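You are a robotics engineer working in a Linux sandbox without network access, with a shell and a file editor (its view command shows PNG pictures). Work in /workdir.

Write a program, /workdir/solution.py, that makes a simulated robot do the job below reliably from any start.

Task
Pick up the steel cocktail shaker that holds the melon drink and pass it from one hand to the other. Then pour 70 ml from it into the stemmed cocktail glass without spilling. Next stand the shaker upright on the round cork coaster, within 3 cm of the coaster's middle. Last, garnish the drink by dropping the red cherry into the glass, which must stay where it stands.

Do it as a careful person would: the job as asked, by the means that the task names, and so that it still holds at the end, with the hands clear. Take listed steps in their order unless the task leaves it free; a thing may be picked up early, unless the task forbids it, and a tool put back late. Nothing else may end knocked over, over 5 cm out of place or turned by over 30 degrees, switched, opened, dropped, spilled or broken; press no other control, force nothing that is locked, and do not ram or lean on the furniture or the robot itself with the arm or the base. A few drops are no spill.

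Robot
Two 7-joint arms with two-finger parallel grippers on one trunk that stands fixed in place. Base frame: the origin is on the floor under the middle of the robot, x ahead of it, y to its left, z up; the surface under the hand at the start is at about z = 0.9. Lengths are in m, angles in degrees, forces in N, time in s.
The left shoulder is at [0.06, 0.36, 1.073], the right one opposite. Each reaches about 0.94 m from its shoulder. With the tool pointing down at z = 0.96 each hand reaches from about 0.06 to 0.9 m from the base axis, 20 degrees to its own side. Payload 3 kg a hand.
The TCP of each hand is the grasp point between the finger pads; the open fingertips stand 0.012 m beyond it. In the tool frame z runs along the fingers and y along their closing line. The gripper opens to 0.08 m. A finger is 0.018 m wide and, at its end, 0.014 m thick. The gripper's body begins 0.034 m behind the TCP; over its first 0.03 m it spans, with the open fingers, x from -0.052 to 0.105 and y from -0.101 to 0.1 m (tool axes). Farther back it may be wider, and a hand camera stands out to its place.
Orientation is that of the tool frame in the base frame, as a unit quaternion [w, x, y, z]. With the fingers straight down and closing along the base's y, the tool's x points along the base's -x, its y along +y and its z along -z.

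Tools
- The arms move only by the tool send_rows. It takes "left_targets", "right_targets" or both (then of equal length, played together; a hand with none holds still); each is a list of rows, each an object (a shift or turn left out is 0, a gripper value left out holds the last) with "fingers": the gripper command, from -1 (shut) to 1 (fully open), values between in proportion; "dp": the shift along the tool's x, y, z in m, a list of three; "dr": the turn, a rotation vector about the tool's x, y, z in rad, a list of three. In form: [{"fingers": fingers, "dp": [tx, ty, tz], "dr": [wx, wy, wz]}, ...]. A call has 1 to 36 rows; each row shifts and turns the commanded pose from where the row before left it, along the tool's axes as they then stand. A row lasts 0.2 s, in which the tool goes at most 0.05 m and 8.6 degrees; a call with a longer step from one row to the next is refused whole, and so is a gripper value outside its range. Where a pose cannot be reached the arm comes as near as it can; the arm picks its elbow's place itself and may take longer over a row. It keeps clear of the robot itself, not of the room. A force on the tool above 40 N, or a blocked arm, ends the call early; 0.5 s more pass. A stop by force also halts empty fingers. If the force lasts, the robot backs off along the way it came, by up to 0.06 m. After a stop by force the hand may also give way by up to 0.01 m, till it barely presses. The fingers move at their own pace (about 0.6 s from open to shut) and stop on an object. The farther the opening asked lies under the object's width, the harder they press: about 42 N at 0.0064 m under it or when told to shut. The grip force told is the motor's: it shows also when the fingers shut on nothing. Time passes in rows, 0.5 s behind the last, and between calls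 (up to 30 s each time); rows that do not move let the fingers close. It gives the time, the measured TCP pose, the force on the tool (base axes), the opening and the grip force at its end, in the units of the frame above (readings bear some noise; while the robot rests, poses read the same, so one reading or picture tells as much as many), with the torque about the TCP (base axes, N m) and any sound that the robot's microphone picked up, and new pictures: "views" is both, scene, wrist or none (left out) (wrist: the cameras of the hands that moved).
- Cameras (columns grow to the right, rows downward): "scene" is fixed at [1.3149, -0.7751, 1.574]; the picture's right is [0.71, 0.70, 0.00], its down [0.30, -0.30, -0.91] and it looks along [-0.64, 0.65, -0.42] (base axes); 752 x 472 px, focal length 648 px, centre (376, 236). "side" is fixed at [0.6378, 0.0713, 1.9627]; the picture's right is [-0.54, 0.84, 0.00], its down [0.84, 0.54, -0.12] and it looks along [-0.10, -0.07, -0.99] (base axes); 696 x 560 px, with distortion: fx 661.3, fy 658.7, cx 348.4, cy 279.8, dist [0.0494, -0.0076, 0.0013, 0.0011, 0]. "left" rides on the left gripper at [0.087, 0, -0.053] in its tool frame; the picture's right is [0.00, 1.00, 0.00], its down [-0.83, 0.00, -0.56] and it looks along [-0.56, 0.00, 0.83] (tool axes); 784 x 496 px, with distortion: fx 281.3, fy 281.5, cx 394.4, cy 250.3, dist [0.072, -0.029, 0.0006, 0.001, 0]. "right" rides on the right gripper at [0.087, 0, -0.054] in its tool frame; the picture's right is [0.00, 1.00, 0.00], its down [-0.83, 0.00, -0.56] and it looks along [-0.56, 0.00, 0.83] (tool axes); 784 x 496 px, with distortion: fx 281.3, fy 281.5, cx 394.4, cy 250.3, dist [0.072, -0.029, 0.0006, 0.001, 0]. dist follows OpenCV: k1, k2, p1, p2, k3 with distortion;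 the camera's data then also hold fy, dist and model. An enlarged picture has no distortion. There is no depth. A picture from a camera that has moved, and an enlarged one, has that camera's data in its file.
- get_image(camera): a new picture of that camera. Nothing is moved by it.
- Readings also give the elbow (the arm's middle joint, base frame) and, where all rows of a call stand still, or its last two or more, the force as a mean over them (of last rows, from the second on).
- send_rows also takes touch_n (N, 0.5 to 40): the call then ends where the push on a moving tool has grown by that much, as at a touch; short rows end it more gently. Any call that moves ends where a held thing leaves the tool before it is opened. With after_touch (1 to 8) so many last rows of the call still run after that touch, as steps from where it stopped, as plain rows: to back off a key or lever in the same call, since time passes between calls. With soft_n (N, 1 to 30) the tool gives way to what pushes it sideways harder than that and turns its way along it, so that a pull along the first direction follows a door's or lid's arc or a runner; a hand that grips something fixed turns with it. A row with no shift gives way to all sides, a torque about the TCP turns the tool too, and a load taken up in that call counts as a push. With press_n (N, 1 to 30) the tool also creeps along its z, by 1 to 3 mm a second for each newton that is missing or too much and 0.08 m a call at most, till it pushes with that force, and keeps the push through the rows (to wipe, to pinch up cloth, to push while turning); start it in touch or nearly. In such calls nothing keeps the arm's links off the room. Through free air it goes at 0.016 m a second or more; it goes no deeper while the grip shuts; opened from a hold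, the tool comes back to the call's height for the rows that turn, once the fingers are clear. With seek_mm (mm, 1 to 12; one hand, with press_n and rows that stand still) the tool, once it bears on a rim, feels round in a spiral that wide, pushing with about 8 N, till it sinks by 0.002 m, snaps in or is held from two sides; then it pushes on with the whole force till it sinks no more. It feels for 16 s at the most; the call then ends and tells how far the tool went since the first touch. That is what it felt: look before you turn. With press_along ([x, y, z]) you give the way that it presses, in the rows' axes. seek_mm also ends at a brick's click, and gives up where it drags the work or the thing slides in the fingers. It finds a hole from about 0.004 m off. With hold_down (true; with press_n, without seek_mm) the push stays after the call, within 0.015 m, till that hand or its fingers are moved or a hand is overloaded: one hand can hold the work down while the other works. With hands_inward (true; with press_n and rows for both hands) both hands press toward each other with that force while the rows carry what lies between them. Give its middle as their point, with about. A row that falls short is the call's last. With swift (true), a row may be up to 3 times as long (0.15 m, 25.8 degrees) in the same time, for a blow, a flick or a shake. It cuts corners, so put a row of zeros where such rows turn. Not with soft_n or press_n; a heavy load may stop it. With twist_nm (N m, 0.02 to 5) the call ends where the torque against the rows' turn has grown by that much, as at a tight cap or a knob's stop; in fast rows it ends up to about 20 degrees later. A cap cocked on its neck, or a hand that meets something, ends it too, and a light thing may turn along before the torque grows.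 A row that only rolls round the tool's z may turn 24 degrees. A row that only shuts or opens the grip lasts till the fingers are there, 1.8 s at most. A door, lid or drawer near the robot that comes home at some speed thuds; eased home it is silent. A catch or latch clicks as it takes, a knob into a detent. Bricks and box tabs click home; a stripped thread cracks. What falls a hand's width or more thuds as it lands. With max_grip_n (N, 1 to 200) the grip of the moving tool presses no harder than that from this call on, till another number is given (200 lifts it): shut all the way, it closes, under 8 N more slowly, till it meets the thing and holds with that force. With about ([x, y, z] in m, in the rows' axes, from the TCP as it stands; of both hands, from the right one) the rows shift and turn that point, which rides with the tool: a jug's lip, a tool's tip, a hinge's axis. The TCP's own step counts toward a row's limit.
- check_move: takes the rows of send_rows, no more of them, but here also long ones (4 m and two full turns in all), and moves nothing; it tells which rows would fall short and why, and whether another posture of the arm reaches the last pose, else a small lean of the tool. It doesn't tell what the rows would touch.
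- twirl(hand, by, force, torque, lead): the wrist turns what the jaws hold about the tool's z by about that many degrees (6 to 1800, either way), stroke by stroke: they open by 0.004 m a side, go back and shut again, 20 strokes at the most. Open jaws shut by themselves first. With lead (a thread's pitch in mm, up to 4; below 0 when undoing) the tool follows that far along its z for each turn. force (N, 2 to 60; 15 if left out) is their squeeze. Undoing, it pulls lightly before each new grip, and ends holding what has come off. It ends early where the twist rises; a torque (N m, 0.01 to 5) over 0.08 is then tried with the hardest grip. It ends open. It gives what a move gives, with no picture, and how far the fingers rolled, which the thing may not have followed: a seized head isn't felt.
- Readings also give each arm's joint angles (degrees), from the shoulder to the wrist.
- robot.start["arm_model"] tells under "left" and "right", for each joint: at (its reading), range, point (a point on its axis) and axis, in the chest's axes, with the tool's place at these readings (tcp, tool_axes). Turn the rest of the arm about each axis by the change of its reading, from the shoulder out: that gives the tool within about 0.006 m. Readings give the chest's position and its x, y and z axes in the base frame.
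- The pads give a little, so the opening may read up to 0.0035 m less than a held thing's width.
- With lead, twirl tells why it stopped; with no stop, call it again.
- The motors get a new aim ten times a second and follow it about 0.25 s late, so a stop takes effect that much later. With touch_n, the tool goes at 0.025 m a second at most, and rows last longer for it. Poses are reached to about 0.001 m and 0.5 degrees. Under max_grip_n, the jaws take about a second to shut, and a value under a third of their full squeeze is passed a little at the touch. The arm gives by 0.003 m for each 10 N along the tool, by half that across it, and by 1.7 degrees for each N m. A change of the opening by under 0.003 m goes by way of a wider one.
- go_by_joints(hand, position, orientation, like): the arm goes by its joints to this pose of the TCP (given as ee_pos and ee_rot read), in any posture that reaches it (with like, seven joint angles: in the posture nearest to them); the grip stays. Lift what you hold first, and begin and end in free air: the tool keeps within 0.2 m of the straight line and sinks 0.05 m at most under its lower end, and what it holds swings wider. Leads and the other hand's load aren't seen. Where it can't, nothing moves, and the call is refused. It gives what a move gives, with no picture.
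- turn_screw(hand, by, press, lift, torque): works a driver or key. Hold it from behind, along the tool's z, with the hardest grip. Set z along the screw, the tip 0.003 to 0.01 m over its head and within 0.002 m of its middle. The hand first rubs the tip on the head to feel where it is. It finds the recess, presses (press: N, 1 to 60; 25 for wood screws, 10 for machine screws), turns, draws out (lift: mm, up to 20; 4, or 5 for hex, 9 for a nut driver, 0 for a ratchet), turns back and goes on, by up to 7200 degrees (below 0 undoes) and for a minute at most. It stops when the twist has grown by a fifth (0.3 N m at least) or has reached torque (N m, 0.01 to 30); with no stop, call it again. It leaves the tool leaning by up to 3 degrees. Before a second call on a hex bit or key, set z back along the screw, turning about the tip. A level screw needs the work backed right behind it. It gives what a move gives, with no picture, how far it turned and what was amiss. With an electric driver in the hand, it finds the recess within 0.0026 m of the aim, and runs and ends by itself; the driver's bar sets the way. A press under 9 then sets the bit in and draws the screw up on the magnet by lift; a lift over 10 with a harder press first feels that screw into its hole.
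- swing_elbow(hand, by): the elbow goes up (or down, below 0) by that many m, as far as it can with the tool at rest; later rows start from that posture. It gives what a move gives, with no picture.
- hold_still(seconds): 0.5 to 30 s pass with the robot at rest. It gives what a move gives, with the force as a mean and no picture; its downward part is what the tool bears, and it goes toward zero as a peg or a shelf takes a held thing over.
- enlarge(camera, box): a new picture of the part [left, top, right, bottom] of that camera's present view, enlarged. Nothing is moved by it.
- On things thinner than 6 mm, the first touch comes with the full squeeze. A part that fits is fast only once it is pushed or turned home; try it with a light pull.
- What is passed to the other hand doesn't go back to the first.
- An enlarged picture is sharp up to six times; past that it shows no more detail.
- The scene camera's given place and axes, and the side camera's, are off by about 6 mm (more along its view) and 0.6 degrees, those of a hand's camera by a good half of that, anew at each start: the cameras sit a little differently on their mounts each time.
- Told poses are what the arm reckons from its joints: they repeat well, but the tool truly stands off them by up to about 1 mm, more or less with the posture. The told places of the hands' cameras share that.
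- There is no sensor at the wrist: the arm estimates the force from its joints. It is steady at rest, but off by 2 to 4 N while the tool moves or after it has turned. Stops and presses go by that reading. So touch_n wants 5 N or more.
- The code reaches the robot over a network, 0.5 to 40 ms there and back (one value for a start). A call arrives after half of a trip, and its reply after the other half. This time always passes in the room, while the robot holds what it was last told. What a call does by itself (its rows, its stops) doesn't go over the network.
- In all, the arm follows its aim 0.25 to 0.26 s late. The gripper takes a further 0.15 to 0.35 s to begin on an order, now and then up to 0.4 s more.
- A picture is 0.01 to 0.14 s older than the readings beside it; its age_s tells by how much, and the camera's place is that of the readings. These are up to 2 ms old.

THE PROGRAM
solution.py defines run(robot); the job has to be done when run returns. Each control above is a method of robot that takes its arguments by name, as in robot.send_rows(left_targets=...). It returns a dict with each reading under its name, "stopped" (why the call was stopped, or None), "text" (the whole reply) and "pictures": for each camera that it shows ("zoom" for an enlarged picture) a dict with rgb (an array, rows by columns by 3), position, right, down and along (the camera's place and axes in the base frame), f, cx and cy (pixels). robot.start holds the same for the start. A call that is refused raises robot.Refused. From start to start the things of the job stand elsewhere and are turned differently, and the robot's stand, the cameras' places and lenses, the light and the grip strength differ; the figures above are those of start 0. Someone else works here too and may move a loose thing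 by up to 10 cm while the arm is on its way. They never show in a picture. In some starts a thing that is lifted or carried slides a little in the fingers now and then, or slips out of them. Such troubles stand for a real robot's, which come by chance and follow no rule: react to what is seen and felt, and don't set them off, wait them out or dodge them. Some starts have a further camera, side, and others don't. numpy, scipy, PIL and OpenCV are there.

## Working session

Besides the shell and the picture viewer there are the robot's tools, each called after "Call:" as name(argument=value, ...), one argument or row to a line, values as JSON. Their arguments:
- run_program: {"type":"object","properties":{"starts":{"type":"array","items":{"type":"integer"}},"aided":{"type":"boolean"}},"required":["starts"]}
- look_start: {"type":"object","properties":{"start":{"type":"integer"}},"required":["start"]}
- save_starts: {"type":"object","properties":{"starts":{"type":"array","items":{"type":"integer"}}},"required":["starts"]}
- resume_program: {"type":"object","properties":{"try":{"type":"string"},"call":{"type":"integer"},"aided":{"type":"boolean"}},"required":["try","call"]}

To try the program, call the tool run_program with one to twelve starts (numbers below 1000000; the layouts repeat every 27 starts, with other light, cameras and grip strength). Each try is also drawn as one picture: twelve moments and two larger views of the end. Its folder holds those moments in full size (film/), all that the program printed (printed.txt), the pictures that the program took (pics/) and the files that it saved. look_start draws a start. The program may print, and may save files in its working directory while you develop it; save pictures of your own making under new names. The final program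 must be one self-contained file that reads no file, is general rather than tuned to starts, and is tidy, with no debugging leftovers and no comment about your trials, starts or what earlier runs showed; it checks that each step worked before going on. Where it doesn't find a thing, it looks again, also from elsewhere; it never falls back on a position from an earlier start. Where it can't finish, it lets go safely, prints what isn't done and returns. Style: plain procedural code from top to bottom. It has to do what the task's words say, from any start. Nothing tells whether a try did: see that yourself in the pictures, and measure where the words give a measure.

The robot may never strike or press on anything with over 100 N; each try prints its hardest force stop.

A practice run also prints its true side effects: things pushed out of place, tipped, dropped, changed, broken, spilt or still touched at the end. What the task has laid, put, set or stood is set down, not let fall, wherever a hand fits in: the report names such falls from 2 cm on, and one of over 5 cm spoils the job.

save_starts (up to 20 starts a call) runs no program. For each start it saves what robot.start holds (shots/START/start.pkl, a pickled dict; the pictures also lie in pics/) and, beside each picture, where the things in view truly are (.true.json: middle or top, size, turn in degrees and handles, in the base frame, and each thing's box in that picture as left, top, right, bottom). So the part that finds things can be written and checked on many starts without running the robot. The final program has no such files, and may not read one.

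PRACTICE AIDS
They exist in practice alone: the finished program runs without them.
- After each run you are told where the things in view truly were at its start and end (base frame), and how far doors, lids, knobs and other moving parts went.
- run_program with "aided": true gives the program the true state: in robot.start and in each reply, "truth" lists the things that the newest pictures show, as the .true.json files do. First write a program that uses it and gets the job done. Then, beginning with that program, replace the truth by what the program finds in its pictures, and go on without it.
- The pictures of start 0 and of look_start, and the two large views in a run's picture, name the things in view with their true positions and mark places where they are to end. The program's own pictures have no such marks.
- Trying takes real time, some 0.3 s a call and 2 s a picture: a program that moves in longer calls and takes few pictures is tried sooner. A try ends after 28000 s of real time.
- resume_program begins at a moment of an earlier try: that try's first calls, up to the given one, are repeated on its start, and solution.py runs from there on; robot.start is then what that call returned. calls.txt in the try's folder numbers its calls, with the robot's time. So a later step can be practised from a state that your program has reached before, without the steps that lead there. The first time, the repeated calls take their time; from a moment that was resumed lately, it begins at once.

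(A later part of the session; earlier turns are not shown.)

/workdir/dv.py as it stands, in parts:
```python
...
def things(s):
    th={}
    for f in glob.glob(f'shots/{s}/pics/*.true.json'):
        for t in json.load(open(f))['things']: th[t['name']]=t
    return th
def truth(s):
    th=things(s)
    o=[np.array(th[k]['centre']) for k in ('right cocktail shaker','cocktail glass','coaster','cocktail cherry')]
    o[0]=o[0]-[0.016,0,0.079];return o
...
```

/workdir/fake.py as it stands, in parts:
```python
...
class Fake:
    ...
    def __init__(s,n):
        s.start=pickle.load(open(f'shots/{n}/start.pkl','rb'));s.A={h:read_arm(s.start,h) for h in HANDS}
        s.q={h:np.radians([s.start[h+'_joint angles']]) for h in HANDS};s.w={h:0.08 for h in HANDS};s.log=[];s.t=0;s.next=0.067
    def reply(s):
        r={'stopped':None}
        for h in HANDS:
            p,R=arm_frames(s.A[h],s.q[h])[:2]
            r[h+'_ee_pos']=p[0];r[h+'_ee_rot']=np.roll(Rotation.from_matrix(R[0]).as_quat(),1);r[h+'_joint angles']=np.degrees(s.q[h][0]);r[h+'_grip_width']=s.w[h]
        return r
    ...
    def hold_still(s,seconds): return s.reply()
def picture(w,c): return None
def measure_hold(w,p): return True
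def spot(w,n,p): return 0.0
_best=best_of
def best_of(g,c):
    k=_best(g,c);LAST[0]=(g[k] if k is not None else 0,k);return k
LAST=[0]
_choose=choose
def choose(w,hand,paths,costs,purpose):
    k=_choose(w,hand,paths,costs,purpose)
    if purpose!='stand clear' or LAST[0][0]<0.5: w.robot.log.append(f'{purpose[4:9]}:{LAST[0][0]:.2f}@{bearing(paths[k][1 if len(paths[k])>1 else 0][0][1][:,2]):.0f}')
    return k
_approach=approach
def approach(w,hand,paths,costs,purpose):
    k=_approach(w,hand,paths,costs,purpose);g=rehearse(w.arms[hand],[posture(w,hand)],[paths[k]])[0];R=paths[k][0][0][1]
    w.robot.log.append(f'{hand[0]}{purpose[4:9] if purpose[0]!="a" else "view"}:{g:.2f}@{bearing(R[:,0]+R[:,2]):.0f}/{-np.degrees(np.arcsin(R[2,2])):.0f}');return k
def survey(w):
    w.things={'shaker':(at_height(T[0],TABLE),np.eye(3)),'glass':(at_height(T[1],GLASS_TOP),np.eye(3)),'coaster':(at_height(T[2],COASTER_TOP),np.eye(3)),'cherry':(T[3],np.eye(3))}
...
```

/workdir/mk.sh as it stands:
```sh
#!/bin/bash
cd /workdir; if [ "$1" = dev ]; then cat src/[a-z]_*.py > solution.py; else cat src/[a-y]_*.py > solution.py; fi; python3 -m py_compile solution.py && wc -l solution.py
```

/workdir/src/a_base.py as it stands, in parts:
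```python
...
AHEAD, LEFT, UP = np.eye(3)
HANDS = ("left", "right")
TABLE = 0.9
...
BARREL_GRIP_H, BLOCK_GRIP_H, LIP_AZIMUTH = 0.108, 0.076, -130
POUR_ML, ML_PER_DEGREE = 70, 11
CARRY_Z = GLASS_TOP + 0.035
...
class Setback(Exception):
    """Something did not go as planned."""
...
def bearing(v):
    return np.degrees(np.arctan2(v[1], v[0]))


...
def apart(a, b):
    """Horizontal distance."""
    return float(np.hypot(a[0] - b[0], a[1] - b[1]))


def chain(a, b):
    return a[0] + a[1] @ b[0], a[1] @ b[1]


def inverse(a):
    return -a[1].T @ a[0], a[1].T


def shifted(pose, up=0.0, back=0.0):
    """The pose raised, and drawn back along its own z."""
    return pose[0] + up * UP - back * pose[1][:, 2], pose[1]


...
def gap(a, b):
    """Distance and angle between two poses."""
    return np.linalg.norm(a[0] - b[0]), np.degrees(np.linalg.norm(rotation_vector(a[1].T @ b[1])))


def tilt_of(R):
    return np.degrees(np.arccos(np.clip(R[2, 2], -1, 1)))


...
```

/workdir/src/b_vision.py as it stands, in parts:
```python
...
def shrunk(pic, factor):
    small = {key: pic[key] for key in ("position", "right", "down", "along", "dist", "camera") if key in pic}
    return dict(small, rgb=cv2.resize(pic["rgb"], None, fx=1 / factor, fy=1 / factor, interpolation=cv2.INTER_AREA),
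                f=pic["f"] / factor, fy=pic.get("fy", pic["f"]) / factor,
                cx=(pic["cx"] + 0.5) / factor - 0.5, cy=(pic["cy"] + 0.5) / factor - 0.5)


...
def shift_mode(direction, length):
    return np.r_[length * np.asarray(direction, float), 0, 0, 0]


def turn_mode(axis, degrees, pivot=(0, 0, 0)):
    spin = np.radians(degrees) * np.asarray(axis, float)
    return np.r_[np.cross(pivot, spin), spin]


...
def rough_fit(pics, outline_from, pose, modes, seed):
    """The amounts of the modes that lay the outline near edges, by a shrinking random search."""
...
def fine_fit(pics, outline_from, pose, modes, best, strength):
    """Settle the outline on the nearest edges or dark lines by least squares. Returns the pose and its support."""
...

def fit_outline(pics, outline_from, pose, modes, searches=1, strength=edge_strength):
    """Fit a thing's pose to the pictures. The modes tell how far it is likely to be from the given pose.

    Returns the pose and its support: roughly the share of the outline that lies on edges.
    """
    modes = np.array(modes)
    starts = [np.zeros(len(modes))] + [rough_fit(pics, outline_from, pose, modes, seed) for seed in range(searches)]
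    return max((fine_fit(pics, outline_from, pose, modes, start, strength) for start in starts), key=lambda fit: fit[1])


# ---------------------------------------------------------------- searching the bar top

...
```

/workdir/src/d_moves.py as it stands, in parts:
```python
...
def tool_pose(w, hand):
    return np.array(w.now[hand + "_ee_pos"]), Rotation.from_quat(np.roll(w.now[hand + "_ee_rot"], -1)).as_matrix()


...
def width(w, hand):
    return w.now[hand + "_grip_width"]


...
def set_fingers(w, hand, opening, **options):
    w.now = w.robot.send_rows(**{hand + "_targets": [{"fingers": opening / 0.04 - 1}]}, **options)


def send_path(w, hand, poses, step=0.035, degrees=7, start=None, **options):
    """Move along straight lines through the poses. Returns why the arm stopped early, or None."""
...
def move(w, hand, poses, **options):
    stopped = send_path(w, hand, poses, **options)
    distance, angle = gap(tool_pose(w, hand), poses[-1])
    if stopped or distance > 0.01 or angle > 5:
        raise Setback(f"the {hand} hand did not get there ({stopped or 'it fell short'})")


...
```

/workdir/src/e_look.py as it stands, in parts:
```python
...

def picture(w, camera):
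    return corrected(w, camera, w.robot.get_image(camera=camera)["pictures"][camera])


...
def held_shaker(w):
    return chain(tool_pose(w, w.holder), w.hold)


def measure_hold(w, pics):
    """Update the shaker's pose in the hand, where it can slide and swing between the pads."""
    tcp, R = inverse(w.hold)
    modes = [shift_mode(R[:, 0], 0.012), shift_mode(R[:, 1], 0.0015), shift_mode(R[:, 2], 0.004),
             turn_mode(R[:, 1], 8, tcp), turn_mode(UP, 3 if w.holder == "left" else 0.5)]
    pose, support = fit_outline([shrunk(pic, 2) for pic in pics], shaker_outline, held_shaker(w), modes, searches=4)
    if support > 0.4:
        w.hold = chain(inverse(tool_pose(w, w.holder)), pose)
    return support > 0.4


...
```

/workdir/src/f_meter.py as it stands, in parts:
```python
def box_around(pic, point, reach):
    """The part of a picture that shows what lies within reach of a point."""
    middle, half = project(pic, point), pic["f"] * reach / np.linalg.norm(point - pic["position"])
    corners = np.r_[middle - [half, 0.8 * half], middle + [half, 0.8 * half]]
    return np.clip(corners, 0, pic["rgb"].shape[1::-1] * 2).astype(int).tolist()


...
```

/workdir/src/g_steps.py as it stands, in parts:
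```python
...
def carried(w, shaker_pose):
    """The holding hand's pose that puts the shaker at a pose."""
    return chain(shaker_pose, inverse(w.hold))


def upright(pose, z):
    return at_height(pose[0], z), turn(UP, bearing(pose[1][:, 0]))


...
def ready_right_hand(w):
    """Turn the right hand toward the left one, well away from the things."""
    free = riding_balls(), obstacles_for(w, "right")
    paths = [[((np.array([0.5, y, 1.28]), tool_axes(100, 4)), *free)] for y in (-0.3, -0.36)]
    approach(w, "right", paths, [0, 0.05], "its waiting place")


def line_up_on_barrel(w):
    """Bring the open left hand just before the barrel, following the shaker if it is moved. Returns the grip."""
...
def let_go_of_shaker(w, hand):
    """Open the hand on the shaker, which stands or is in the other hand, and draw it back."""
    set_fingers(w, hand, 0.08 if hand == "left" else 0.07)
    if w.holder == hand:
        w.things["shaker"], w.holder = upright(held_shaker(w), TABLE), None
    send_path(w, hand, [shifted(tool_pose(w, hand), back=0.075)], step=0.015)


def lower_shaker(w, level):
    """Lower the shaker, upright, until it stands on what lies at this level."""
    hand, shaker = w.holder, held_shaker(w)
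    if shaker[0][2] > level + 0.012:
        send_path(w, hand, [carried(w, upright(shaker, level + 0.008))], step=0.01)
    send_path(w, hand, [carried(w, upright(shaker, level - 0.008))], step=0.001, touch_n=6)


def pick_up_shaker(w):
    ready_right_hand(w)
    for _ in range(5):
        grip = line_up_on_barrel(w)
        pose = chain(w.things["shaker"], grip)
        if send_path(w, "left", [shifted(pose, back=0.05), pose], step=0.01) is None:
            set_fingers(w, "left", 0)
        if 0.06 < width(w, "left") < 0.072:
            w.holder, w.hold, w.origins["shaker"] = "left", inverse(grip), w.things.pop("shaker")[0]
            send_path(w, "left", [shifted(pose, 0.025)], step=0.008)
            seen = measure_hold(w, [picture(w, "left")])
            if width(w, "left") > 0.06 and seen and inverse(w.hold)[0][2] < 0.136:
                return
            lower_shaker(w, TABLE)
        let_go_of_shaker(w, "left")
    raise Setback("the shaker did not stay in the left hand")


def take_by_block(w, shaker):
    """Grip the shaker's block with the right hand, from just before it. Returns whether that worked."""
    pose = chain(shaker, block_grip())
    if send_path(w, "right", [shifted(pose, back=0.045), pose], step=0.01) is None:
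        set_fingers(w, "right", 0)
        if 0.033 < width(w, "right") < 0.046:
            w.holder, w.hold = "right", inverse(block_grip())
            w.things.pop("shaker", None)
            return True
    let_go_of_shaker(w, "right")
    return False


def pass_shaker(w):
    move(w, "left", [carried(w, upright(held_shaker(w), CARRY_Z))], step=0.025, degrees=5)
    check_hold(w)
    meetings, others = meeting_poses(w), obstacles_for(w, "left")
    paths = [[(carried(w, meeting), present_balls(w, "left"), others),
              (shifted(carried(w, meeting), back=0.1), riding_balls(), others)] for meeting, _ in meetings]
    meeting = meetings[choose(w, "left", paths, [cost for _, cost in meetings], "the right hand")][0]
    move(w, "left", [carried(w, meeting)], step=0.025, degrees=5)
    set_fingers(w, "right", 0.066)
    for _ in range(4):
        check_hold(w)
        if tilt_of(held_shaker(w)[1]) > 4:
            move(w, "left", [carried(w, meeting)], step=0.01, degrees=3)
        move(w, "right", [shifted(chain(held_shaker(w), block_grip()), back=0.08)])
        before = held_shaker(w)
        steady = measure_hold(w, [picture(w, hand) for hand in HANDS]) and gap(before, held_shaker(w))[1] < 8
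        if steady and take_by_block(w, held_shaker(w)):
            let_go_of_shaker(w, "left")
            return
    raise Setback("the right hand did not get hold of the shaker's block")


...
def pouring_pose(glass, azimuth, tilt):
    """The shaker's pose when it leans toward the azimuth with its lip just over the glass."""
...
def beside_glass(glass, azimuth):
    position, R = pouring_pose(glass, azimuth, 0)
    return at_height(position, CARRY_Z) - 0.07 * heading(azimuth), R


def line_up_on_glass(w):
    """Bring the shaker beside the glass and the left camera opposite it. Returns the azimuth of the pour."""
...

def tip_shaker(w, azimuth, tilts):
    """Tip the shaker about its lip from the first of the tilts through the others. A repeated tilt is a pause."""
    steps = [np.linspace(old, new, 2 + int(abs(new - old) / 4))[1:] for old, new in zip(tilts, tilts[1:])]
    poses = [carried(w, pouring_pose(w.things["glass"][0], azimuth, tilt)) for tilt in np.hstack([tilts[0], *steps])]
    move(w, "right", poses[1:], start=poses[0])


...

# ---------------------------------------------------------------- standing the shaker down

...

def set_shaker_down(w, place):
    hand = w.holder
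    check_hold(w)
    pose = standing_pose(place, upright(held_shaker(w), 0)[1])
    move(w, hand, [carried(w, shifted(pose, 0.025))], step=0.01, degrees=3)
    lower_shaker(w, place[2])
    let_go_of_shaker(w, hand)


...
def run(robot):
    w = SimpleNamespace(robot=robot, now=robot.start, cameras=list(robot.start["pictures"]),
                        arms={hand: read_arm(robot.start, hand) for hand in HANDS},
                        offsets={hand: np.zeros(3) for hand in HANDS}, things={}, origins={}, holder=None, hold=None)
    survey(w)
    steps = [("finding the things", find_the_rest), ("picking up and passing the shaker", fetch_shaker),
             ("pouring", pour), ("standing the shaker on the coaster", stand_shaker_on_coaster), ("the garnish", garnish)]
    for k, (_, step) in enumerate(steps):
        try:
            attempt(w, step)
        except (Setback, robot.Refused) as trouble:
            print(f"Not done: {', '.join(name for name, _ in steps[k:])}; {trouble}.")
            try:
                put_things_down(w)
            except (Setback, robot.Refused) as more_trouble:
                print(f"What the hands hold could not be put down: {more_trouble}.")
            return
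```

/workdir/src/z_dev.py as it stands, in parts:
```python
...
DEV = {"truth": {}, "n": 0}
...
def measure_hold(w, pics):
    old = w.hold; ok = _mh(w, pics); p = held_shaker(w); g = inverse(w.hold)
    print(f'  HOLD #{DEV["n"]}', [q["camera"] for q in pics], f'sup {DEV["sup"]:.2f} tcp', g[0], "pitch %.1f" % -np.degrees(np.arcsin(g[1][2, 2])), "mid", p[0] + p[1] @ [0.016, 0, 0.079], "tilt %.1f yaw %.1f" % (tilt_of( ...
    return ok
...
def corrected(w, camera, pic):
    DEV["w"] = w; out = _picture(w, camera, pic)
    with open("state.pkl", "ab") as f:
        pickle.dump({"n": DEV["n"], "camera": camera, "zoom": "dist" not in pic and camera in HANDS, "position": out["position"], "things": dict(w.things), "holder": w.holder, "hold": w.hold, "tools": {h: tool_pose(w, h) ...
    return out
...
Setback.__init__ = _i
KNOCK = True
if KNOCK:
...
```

View /tmp/a.png

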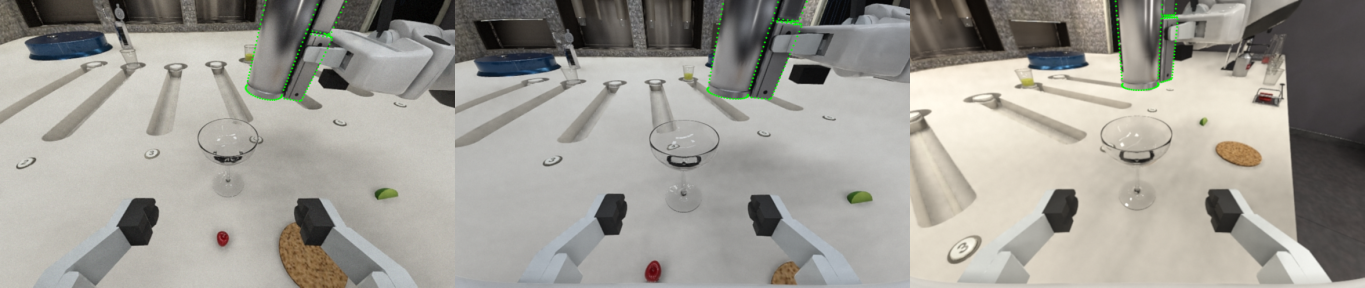

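```bash
cd /workdir && python3 - <<'E'
def sub(p,*pairs):
    s=open(p).read()
    for a,b in pairs:
        assert s.count(a)==1,(p,a,s.count(a))
        s=s.replace(a,b)
    open(p,'w').write(s)
def cut(p,a,b,new):
    s=open(p).read();i=s.index(a);j=s.index(b,i) if b else len(s);open(p,'w').write(s[:i]+new+s[j:])
cut('src/b_vision.py','def fit_outline','# ---------------------------------------------------------------- searching','''def fit_outline(pics, outline_from, pose, modes, searches=1, strength=edge_strength, trust=0.0):
    """Fit a thing's pose to the pictures. Returns it and its support: the share of the outline that lies on edges.

    The modes tell how far it is likely to be from the given pose; a fit found farther off must be better by trust.
    """
    modes = np.array(modes)
    starts = [np.zeros(len(modes))] + [rough_fit(pics, outline_from, pose, modes, seed) for seed in range(searches)]
    fits = [fine_fit(pics, outline_from, pose, modes, start, strength) for start in starts]
    return fits[int(np.argmax([support + trust * (k == 0) for k, (_, support) in enumerate(fits)]))]


''')
cut('src/e_look.py','def measure_hold',None,'''def measure_hold(w, cameras):
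    """Update the shaker's pose in the hand, where it can slide and swing between the pads. Returns if it was seen."""
    tcp, R = inverse(w.hold)
    modes = [shift_mode(R[:, 0], 0.012), shift_mode(R[:, 1], 0.0015), shift_mode(R[:, 2], 0.004),
             turn_mode(R[:, 1], 8, tcp), turn_mode(UP, 3 if w.holder == "left" else 0.5)]
    pics = [shrunk(picture(w, camera), 2) for camera in cameras]
    pose, support = fit_outline(pics, shaker_outline, held_shaker(w), modes, searches=4, trust=0.06)
    if support > 0.4:
        w.hold = chain(inverse(tool_pose(w, w.holder)), pose)
    return support > 0.4


def check_hold(w, both_cameras=False):
    """Make sure that the shaker is still in the hand, and note how it lies there now."""
    if w.holder is None or width(w, w.holder) < 0.028:
        w.holder = None
        raise Setback("the shaker has slipped out of the hand")
    if not (both_cameras and measure_hold(w, HANDS)):
        measure_hold(w, [w.holder])


''')
cut('src/f_meter.py','XXXX' if False else 'def box_around','def box_around','')
open('src/f_meter.py','a').write('''def settled_drink(w, box):
    """The drink in the glass in ml. It stands too high while it is stirred up, so near the mark give it time."""
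    readings = [drink_in_glass(w, box)]
    while readings[0] > POUR_ML - 20 and len(readings) < 3:
        w.now = w.robot.hold_still(seconds=2)
        readings.append(drink_in_glass(w, box))
    return min(readings)


''')
cut('src/g_steps.py','def lower_shaker','def take_by_block','''def lower_shaker(w, level):
    """Lower the shaker, upright, until it stands on what lies at this level."""
    hand, shaker = w.holder, held_shaker(w)
    if shaker[0][2] > level + 0.012 or tilt_of(shaker[1]) > 4:
        send_path(w, hand, [carried(w, upright(shaker, level + 0.008))], step=0.005, touch_n=12)
    send_path(w, hand, [carried(w, upright(shaker, level - 0.008))], step=0.001, touch_n=6)


def lift_shaker(w, pose, height, step, slide):
    """Lift the left hand from its pose on the barrel. If the shaker slides by more than allowed, put it back."""
    send_path(w, "left", [shifted(pose, height)], step=step)
    if width(w, "left") < 0.06 or not measure_hold(w, ["left"]):
        send_path(w, "left", [pose], step=0.005, touch_n=6)
    elif inverse(w.hold)[0][2] > BARREL_GRIP_H + slide:
        lower_shaker(w, TABLE)
    else:
        return True
    return False


def pick_up_shaker(w):
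    ready_right_hand(w)
    for _ in range(6):
        grip = line_up_on_barrel(w)
        pose = chain(w.things["shaker"], grip)
        if send_path(w, "left", [shifted(pose, back=0.05), pose], step=0.01) is None:
            set_fingers(w, "left", 0)
        if 0.06 < width(w, "left") < 0.072:
            w.holder, w.hold, w.origins["shaker"] = "left", inverse(grip), w.things.pop("shaker")[0]
            if lift_shaker(w, pose, 0.03, 0.008, 0.008) and lift_shaker(w, pose, CARRY_Z - TABLE, 0.02, 0.025):
                return
        let_go_of_shaker(w, "left")
    raise Setback("the shaker did not stay in the left hand")


''')
sub('src/g_steps.py',
('''    move(w, "left", [carried(w, upright(held_shaker(w), CARRY_Z))], step=0.025, degrees=5)
    check_hold(w)
    meetings''','''    move(w, "left", [carried(w, upright(held_shaker(w), CARRY_Z))], step=0.01, degrees=3)
    meetings'''),
('measure_hold(w, [picture(w, hand) for hand in HANDS]) and','measure_hold(w, HANDS) and'),
('''def set_shaker_down(w, place):
    hand = w.holder
    check_hold(w)
''','''def set_shaker_down(w, place):
    hand = w.holder
    check_hold(w, both_cameras=True)
'''),
('''    move(w, hand, [carried(w, shifted(pose, 0.025))], step=0.01, degrees=3)''','''    move(w, hand, [carried(w, shifted(pose, 0.03))], step=0.01, degrees=3)'''),
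('things={}, origins={}, holder=None, hold=None)','things={}, origins={},\n                        holder=None, hold=None, tilt=0)'))
cut('src/g_steps.py','def tip_shaker','# ---------------------------------------------------------------- standing','''def tip_shaker(w, aim, azimuth, tilts):
    """Tip the shaker about its lip through the tilts; a repeated one is a pause. Returns the hand's new aim."""
    steps = [np.linspace(old, new, 2 + int(abs(new - old) / 4))[1:] for old, new in zip(tilts, tilts[1:])]
    poses = [carried(w, pouring_pose(w.things["glass"][0], azimuth, tilt)) for tilt in np.hstack([tilts[0], *steps])]
    move(w, "right", poses, step=0.02, start=aim)
    return poses[-1]


def swing_in_hand(w):
    """By how many degrees the shaker has turned in the fingers; a slide too small to be sure of is not noted."""
    before = w.hold
    check_hold(w)
    distance, angle = gap(inverse(before), inverse(w.hold))
    if distance < 0.004 and angle < 2:
        w.hold, angle = before, 0
    return angle


def pour(w):
    """Pour in ever smaller dashes, and read the level in the glass after each one."""
    azimuth = line_up_on_glass(w)
    box = box_around(picture(w, "left"), w.things["glass"][0] - 0.015 * UP, 0.07)
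    poured = drink_in_glass(w, box)
    check_hold(w, both_cameras=True)
    w.tilt = max(w.tilt - 6, 58)
    rest = w.tilt - 3
    try:
        aim = tip_shaker(w, None, azimuth, [0, rest])
        for _ in range(80):
            if poured > POUR_ML - 1.5 or w.tilt > 102:
                break
            swing = swing_in_hand(w)
            rest, w.tilt = rest - swing, w.tilt - swing
            aim = tip_shaker(w, aim, azimuth, [rest, w.tilt - 1.5] + [w.tilt] * 6 + [w.tilt - 1.5] + [w.tilt - 3] * 4)
            rest, before, poured = w.tilt - 3, poured, settled_drink(w, box)
            gained, wanted = max(poured - before, 0), max((POUR_ML - poured) / 2, 2.5)
            w.tilt += np.clip((wanted - 0.5 * gained) / ML_PER_DEGREE, -1 if gained > 0.5 else 0.35, 2.5)
    finally:
        if w.holder:
            tip_shaker(w, None, azimuth, [min(rest, tilt_of(held_shaker(w)[1])), 0])
            move(w, "right", [carried(w, beside_glass(w.things["glass"][0], azimuth))], step=0.02)
    poured = settled_drink(w, box)
    if poured < POUR_ML - 3:
        raise Setback(f"only {poured:.0f} ml are in the glass")
    print(f"The glass holds {poured:.0f} ml.")


''')
sub('src/z_dev.py',('def measure_hold(w, pics):','def measure_hold(w, pics):'),('''[q["camera"] for q in pics], f'sup''','''list(pics), f'sup'''),('KNOCK = True','KNOCK = False'),
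('''    DEV["w"] = w; out''','''    DEV["w"] = w; out'''))
cut('fake.py','def picture','_best=best_of','''def picture(w,c): return None
def measure_hold(w,p): return True
def spot(w,n,p): return None if n=='cherry' and w.robot.dropped else 0.0
def box_around(*a): return 0
def drink_in_glass(w,b): return float(np.clip((w.tilt-76)*11,0,70))
def stands_on_coaster(w): return True
_dc=drop_cherry
def drop_cherry(w,h):
    r=_dc(w,h);w.robot.dropped=True;return r
_init=Setback.__init__
def _i(s,*a): r.log.append('<'+a[0]+'>');_init(s,*a)
Setback.__init__=_i
_print=print
def print(*a,**k):
    if k: _print(*a,**k)
    elif 'holds' not in a[0]: r.log.append('!!'+a[0])
''')
sub('fake.py',("s.next=0.067","s.dropped=False"),("r={'stopped':None}","r={'stopped':None,'clock':s.t}"))
E
./mk.sh dev; nproc; for g in "0 1 2 3 4 5 6" "7 8 9 10 11 12 13" "14 15 16 17 18 19 20" "21 22 23 24 25 26"; do (OMP_NUM_THREADS=1 python3 fake.py 0 0 $g > /tmp/f_${g%% *}.txt 2>&1 &) ; done; sleep 100; cat /tmp/f_0.txt /tmp/f_7.txt /tmp/f_14.txt /tmp/f_21.txt | cut -c1-330
```

```text
1505 solution.py
2
0  rwaiti:1.00@100/4 lshake:0.90@-30/3 right:1.00@-105 glass:1.00@75 lview:1.00@-55/1 the s:1.00@40 lview:1.00@-75/11 lcherr:1.00@-90/72 lglass:1.00@-90/55 142s cpu7
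1  rwaiti:1.00@100/4 lshake:0.98@20/3 right:0.98@-25 glass:0.90@75 lview:1.00@-10/1 the s:0.89@70 lview:1.00@-30/-4 lcherr:0.73@0/55 lglass:1.00@-0/55 143s cpu12
2  rwaiti:1.00@100/4 lshake:1.00@-20/3 right:1.00@-95 glass:0.94@75 lview:1.00@-55/1 the s:1.00@30 lview:1.00@-60/11 lcherr:1.00@-90/90 lglass:0.00@-90/35 144s cpu8
3  rwaiti:1.00@100/4 lshake:0.33@-38/3 right:1.00@-113 glass:0.90@85 lview:0.97@-45/1 the s:1.00@20 lview:0.96@-60/11 lcherr:0.99@-158/90 lglass:1.00@-158/75 147s cpu8
4  rwaiti:1.00@100/4 lshake:1.00@10/3 right:1.00@-20 glass:1.00@75 lview:1.00@-10/8 the s:0.91@70 lview:1.00@-15/11 GJl lcherr:0.20@-23/55 lglass:1.00@-23/55 144s cpu13
5  rwaiti:1.00@100/4 lshake:0.92@-30/3 right:1.00@-105 glass:1.00@75 lview:1.00@-55/1 the s:0.95@40 lview:1.00@-60/-4 lcherr:1.00@-180/90 lglass:1.00@180/75 144s cpu5
6  rwaiti:1.00@100/4 lshake:1.00@-30/3 right:1.00@-105 glass:1.00@75 lview:1.00@-55/1 the s:1.00@40 lview:1.00@-75/11 lcherr:0.85@-68/55 lglass:1.00@-67/35 142s cpu6
7  rwaiti:1.00@100/4 lshake:1.00@-30/3 right:1.00@-105 glass:0.91@75 lview:1.00@-55/1 the s:1.00@40 lview:1.00@-60/11 lcherr:1.00@-90/55 lglass:1.00@-90/55 140s cpu7
8  rwaiti:1.00@100/4 lshake:1.00@20/3 right:1.00@-25 glass:0.90@75 lview:1.00@-25/1 the s:1.00@20 lview:1.00@-30/-4 lcherr:0.91@0/72 lglass:1.00@-0/75 142s cpu7
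9  rwaiti:1.00@100/4 lshake:1.00@-30/3 right:1.00@-105 glass:0.97@75 lview:1.00@-55/1 the s:1.00@30 lview:1.00@-60/11 lcherr:1.00@-90/72 lglass:1.00@-90/35 143s cpu7
10  rwaiti:1.00@100/4 lshake:1.00@-38/3 right:1.00@-113 glass:0.91@75 lview:1.00@-55/1 the s:1.00@40 lview:1.00@-60/-4 lcherr:1.00@-135/90 lglass:1.00@-135/75 142s cpu7
11  rwaiti:1.00@100/4 lshake:0.97@-30/3 right:0.97@-105 glass:0.90@85 lview:1.00@-60/1 the s:1.00@40 lview:1.00@-105/11 lcherr:1.00@135/90 lglass:1.00@135/75 143s cpu5
12  rwaiti:1.00@100/4 lshake:1.00@10/3 right:1.00@-20 glass:0.90@75 lview:0.90@-25/8 the s:1.00@40 lview:1.00@-30/-4 lcherr:1.00@0/90 lglass:1.00@0/75 147s cpu7
13  rwaiti:1.00@100/4 lshake:0.97@-30/3 right:0.97@-105 glass:1.00@75 lview:1.00@-55/1 the s:1.00@60 lview:1.00@-75/11 lcherr:1.00@-90/90 lglass:1.00@-90/75 142s cpu7
14  rwaiti:1.00@100/4 lshake:1.00@-20/3 right:1.00@-95 glass:1.00@75 lview:1.00@-55/1 the s:1.00@50 lview:1.00@-75/11 <the left hand has no clear way to the cherry> <the left hand has no clear way to the cherry> <the left hand has no clear way to the cherry> !!Not done: the garnish; the left hand has no clear way to the cherry. 
15  rwaiti:1.00@100/4 lshake:1.00@-30/3 right:1.00@-105 glass:1.00@75 lview:1.00@-55/1 the s:1.00@60 lview:1.00@-75/11 lcherr:1.00@112/90 lglass:1.00@113/75 145s cpu7
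16  rwaiti:1.00@100/4 lshake:0.58@30/3 right:1.00@-15 glass:1.00@75 lview:1.00@-10/1 the s:1.00@40 lview:1.00@-15/-4 lcherr:1.00@-22/90 lglass:1.00@-22/75 142s cpu8
17  rwaiti:1.00@100/4 lshake:1.00@-20/3 right:1.00@-95 glass:1.00@75 lview:1.00@-55/1 the s:0.95@40 lview:1.00@-105/11 GJl lcherr:1.00@0/90 lglass:1.00@0/55 145s cpu10
18  rwaiti:1.00@100/4 lshake:0.97@-20/3 right:0.97@-95 glass:1.00@75 lview:1.00@-55/1 the s:1.00@50 lview:1.00@-45/-4 lcherr:0.97@158/90 lglass:1.00@158/75 145s cpu5
19  rwaiti:1.00@100/4 lshake:1.00@-20/3 right:1.00@-95 glass:1.00@75 lview:1.00@-55/1 the s:1.00@30 lview:1.00@-60/11 lcherr:1.00@-112/90 lglass:1.00@-113/35 144s cpu3
20  rwaiti:1.00@100/4 lshake:1.00@10/3 right:1.00@-20 glass:0.95@75 lview:1.00@-10/1 the s:1.00@30 lview:0.75@-30/-4 lcherr:1.00@22/90 lglass:1.00@23/35 144s cpu3
21  rwaiti:1.00@100/4 lshake:1.00@-20/3 right:1.00@-95 glass:1.00@75 lview:1.00@-55/1 the s:1.00@50 lview:1.00@-75/11 lcherr:1.00@-90/72 lglass:1.00@-90/55 142s cpu7
22  rwaiti:1.00@100/4 lshake:0.66@30/3 right:1.00@-15 glass:0.90@75 lview:1.00@-10/1 the s:0.99@30 lview:1.00@-30/-4 rcherr:0.39@112/90 rglass:0.93@113/75 141s cpu11
23  rwaiti:1.00@100/4 GJl lshake:0.11@-38/3 right:1.00@-113 glass:0.90@75 lview:1.00@-55/1 the s:1.00@20 lview:1.00@-60/-4 rcherr:1.00@135/90 rglass:1.00@135/75 141s cpu9
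24  rwaiti:1.00@100/4 lshake:1.00@-30/3 right:1.00@-105 glass:1.00@65 lview:1.00@-65/1 the s:0.91@50 lview:1.00@-105/11 GJl lcherr:0.32@-45/72 lglass:0.21@-45/35 146s cpu13
25  rwaiti:1.00@100/4 lshake:0.88@-30/3 right:1.00@-105 glass:1.00@75 lview:1.00@-55/1 the s:1.00@50 lview:1.00@-60/-4 lcherr:1.00@135/90 lglass:1.00@135/75 145s cpu7
26  rwaiti:1.00@100/4 lshake:0.90@-30/3 right:1.00@-105 glass:0.90@85 lview:1.00@-60/1 the s:1.00@40 lview:0.96@-45/11 lcherr:0.50@-112/55 lglass:1.00@-113/55 144s cpu8
```

```bash
cd /workdir && python3 - <<'E'
exec(open('dv.py').read())
for s in range(27):
    S,G,C,Ch=truth(s);print(s,'S',S[:2].round(2),'G',G[:2].round(2),'C',C[:2].round(2),'Ch',Ch[:2].round(2),'ch-g %.3f @%4.0f'%(apart(Ch,G),bearing(Ch-G)),'ch-c %.3f'%apart(Ch,C),'g-c %.3f @%4.0f'%(apart(G,C),bearing(C-G)))
E
```

```text
0 S [0.67 0.24] G [0.77 0.07] C [ 0.64 -0.18] Ch [0.55 0.15] ch-g 0.235 @ 161 ch-c 0.337 g-c 0.282 @-118
1 S [0.73 0.2 ] G [ 0.76 -0.11] C [ 0.58 -0.23] Ch [ 0.65 -0.05] ch-g 0.129 @ 153 ch-c 0.195 g-c 0.219 @-146
2 S [0.64 0.41] G [0.84 0.11] C [ 0.85 -0.19] Ch [0.76 0.32] ch-g 0.217 @ 111 ch-c 0.514 g-c 0.303 @ -88
3 S [0.52 0.36] G [ 0.67 -0.  ] C [ 0.69 -0.38] Ch [0.53 0.03] ch-g 0.144 @ 165 ch-c 0.441 g-c 0.375 @ -86
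4 S [0.7  0.21] G [0.84 0.06] C [ 0.68 -0.05] Ch [0.73 0.09] ch-g 0.117 @ 165 ch-c 0.144 g-c 0.190 @-146
5 S [0.53 0.46] G [0.7  0.16] C [ 0.62 -0.13] Ch [0.56 0.3 ] ch-g 0.199 @ 133 ch-c 0.435 g-c 0.299 @-106
6 S [0.68 0.34] G [0.82 0.1 ] C [ 0.8  -0.15] Ch [0.71 0.16] ch-g 0.127 @ 154 ch-c 0.324 g-c 0.254 @ -94
7 S [0.62 0.27] G [ 0.7  -0.02] C [ 0.63 -0.16] Ch [0.6  0.07] ch-g 0.138 @ 136 ch-c 0.236 g-c 0.153 @-115
8 S [0.6  0.05] G [ 0.66 -0.16] C [ 0.74 -0.43] Ch [ 0.58 -0.04] ch-g 0.148 @ 122 ch-c 0.422 g-c 0.277 @ -73
9 S [0.65 0.3 ] G [ 0.76 -0.02] C [ 0.65 -0.26] Ch [0.6  0.16] ch-g 0.238 @ 134 ch-c 0.415 g-c 0.268 @-115
10 S [0.74 0.14] G [ 0.69 -0.02] C [ 0.68 -0.21] Ch [0.55 0.2 ] ch-g 0.256 @ 122 ch-c 0.432 g-c 0.196 @ -93
11 S [0.61 0.37] G [ 0.59 -0.01] C [ 0.72 -0.13] Ch [0.5  0.11] ch-g 0.143 @ 127 ch-c 0.327 g-c 0.185 @ -41
12 S [0.64 0.23] G [ 0.67 -0.1 ] C [ 0.61 -0.31] Ch [0.64 0.12] ch-g 0.226 @  99 ch-c 0.428 g-c 0.214 @-107
13 S [0.78 0.34] G [0.79 0.21] C [0.68 0.07] Ch [0.67 0.32] ch-g 0.161 @ 139 ch-c 0.248 g-c 0.176 @-127
14 S [0.65 0.57] G [0.78 0.17] C [ 0.61 -0.11] Ch [0.7  0.21] ch-g 0.088 @ 155 ch-c 0.332 g-c 0.330 @-121
15 S [0.58 0.42] G [0.72 0.21] C [0.6  0.02] Ch [0.66 0.35] ch-g 0.154 @ 116 ch-c 0.326 g-c 0.221 @-124
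16 S [0.52 0.29] G [0.72 0.08] C [ 0.7  -0.16] Ch [0.51 0.18] ch-g 0.229 @ 153 ch-c 0.392 g-c 0.237 @ -93
17 S [0.69 0.36] G [ 0.85 -0.  ] C [ 0.66 -0.11] Ch [0.71 0.1 ] ch-g 0.173 @ 144 ch-c 0.217 g-c 0.216 @-149
18 S [0.75 0.51] G [0.71 0.2 ] C [0.75 0.01] Ch [0.64 0.33] ch-g 0.147 @ 118 ch-c 0.339 g-c 0.196 @ -79
19 S [0.7  0.47] G [0.75 0.02] C [ 0.8  -0.25] Ch [0.6  0.23] ch-g 0.255 @ 125 ch-c 0.512 g-c 0.269 @ -80
20 S [0.76 0.12] G [ 0.82 -0.02] C [ 0.77 -0.25] Ch [0.67 0.07] ch-g 0.186 @ 148 ch-c 0.341 g-c 0.232 @-103
21 S [0.68 0.39] G [0.8  0.08] C [ 0.68 -0.07] Ch [0.61 0.1 ] ch-g 0.193 @ 173 ch-c 0.189 g-c 0.190 @-128
22 S [0.52 0.27] G [ 0.71 -0.07] C [ 0.72 -0.22] Ch [ 0.6  -0.01] ch-g 0.133 @ 151 ch-c 0.249 g-c 0.150 @ -86
23 S [ 0.74 -0.  ] G [ 0.75 -0.14] C [ 0.74 -0.35] Ch [ 0.65 -0.05] ch-g 0.137 @ 135 ch-c 0.318 g-c 0.208 @ -92
24 S [0.76 0.34] G [ 0.84 -0.08] C [ 0.64 -0.03] Ch [0.81 0.16] ch-g 0.243 @  98 ch-c 0.251 g-c 0.202 @ 166
25 S [0.55 0.43] G [0.72 0.14] C [ 0.63 -0.06] Ch [0.7 0.3] ch-g 0.157 @  97 ch-c 0.362 g-c 0.219 @-115
26 S [0.76 0.21] G [ 0.67 -0.04] C [ 0.67 -0.19] Ch [0.62 0.07] ch-g 0.115 @ 115 ch-c 0.266 g-c 0.156 @ -88
```

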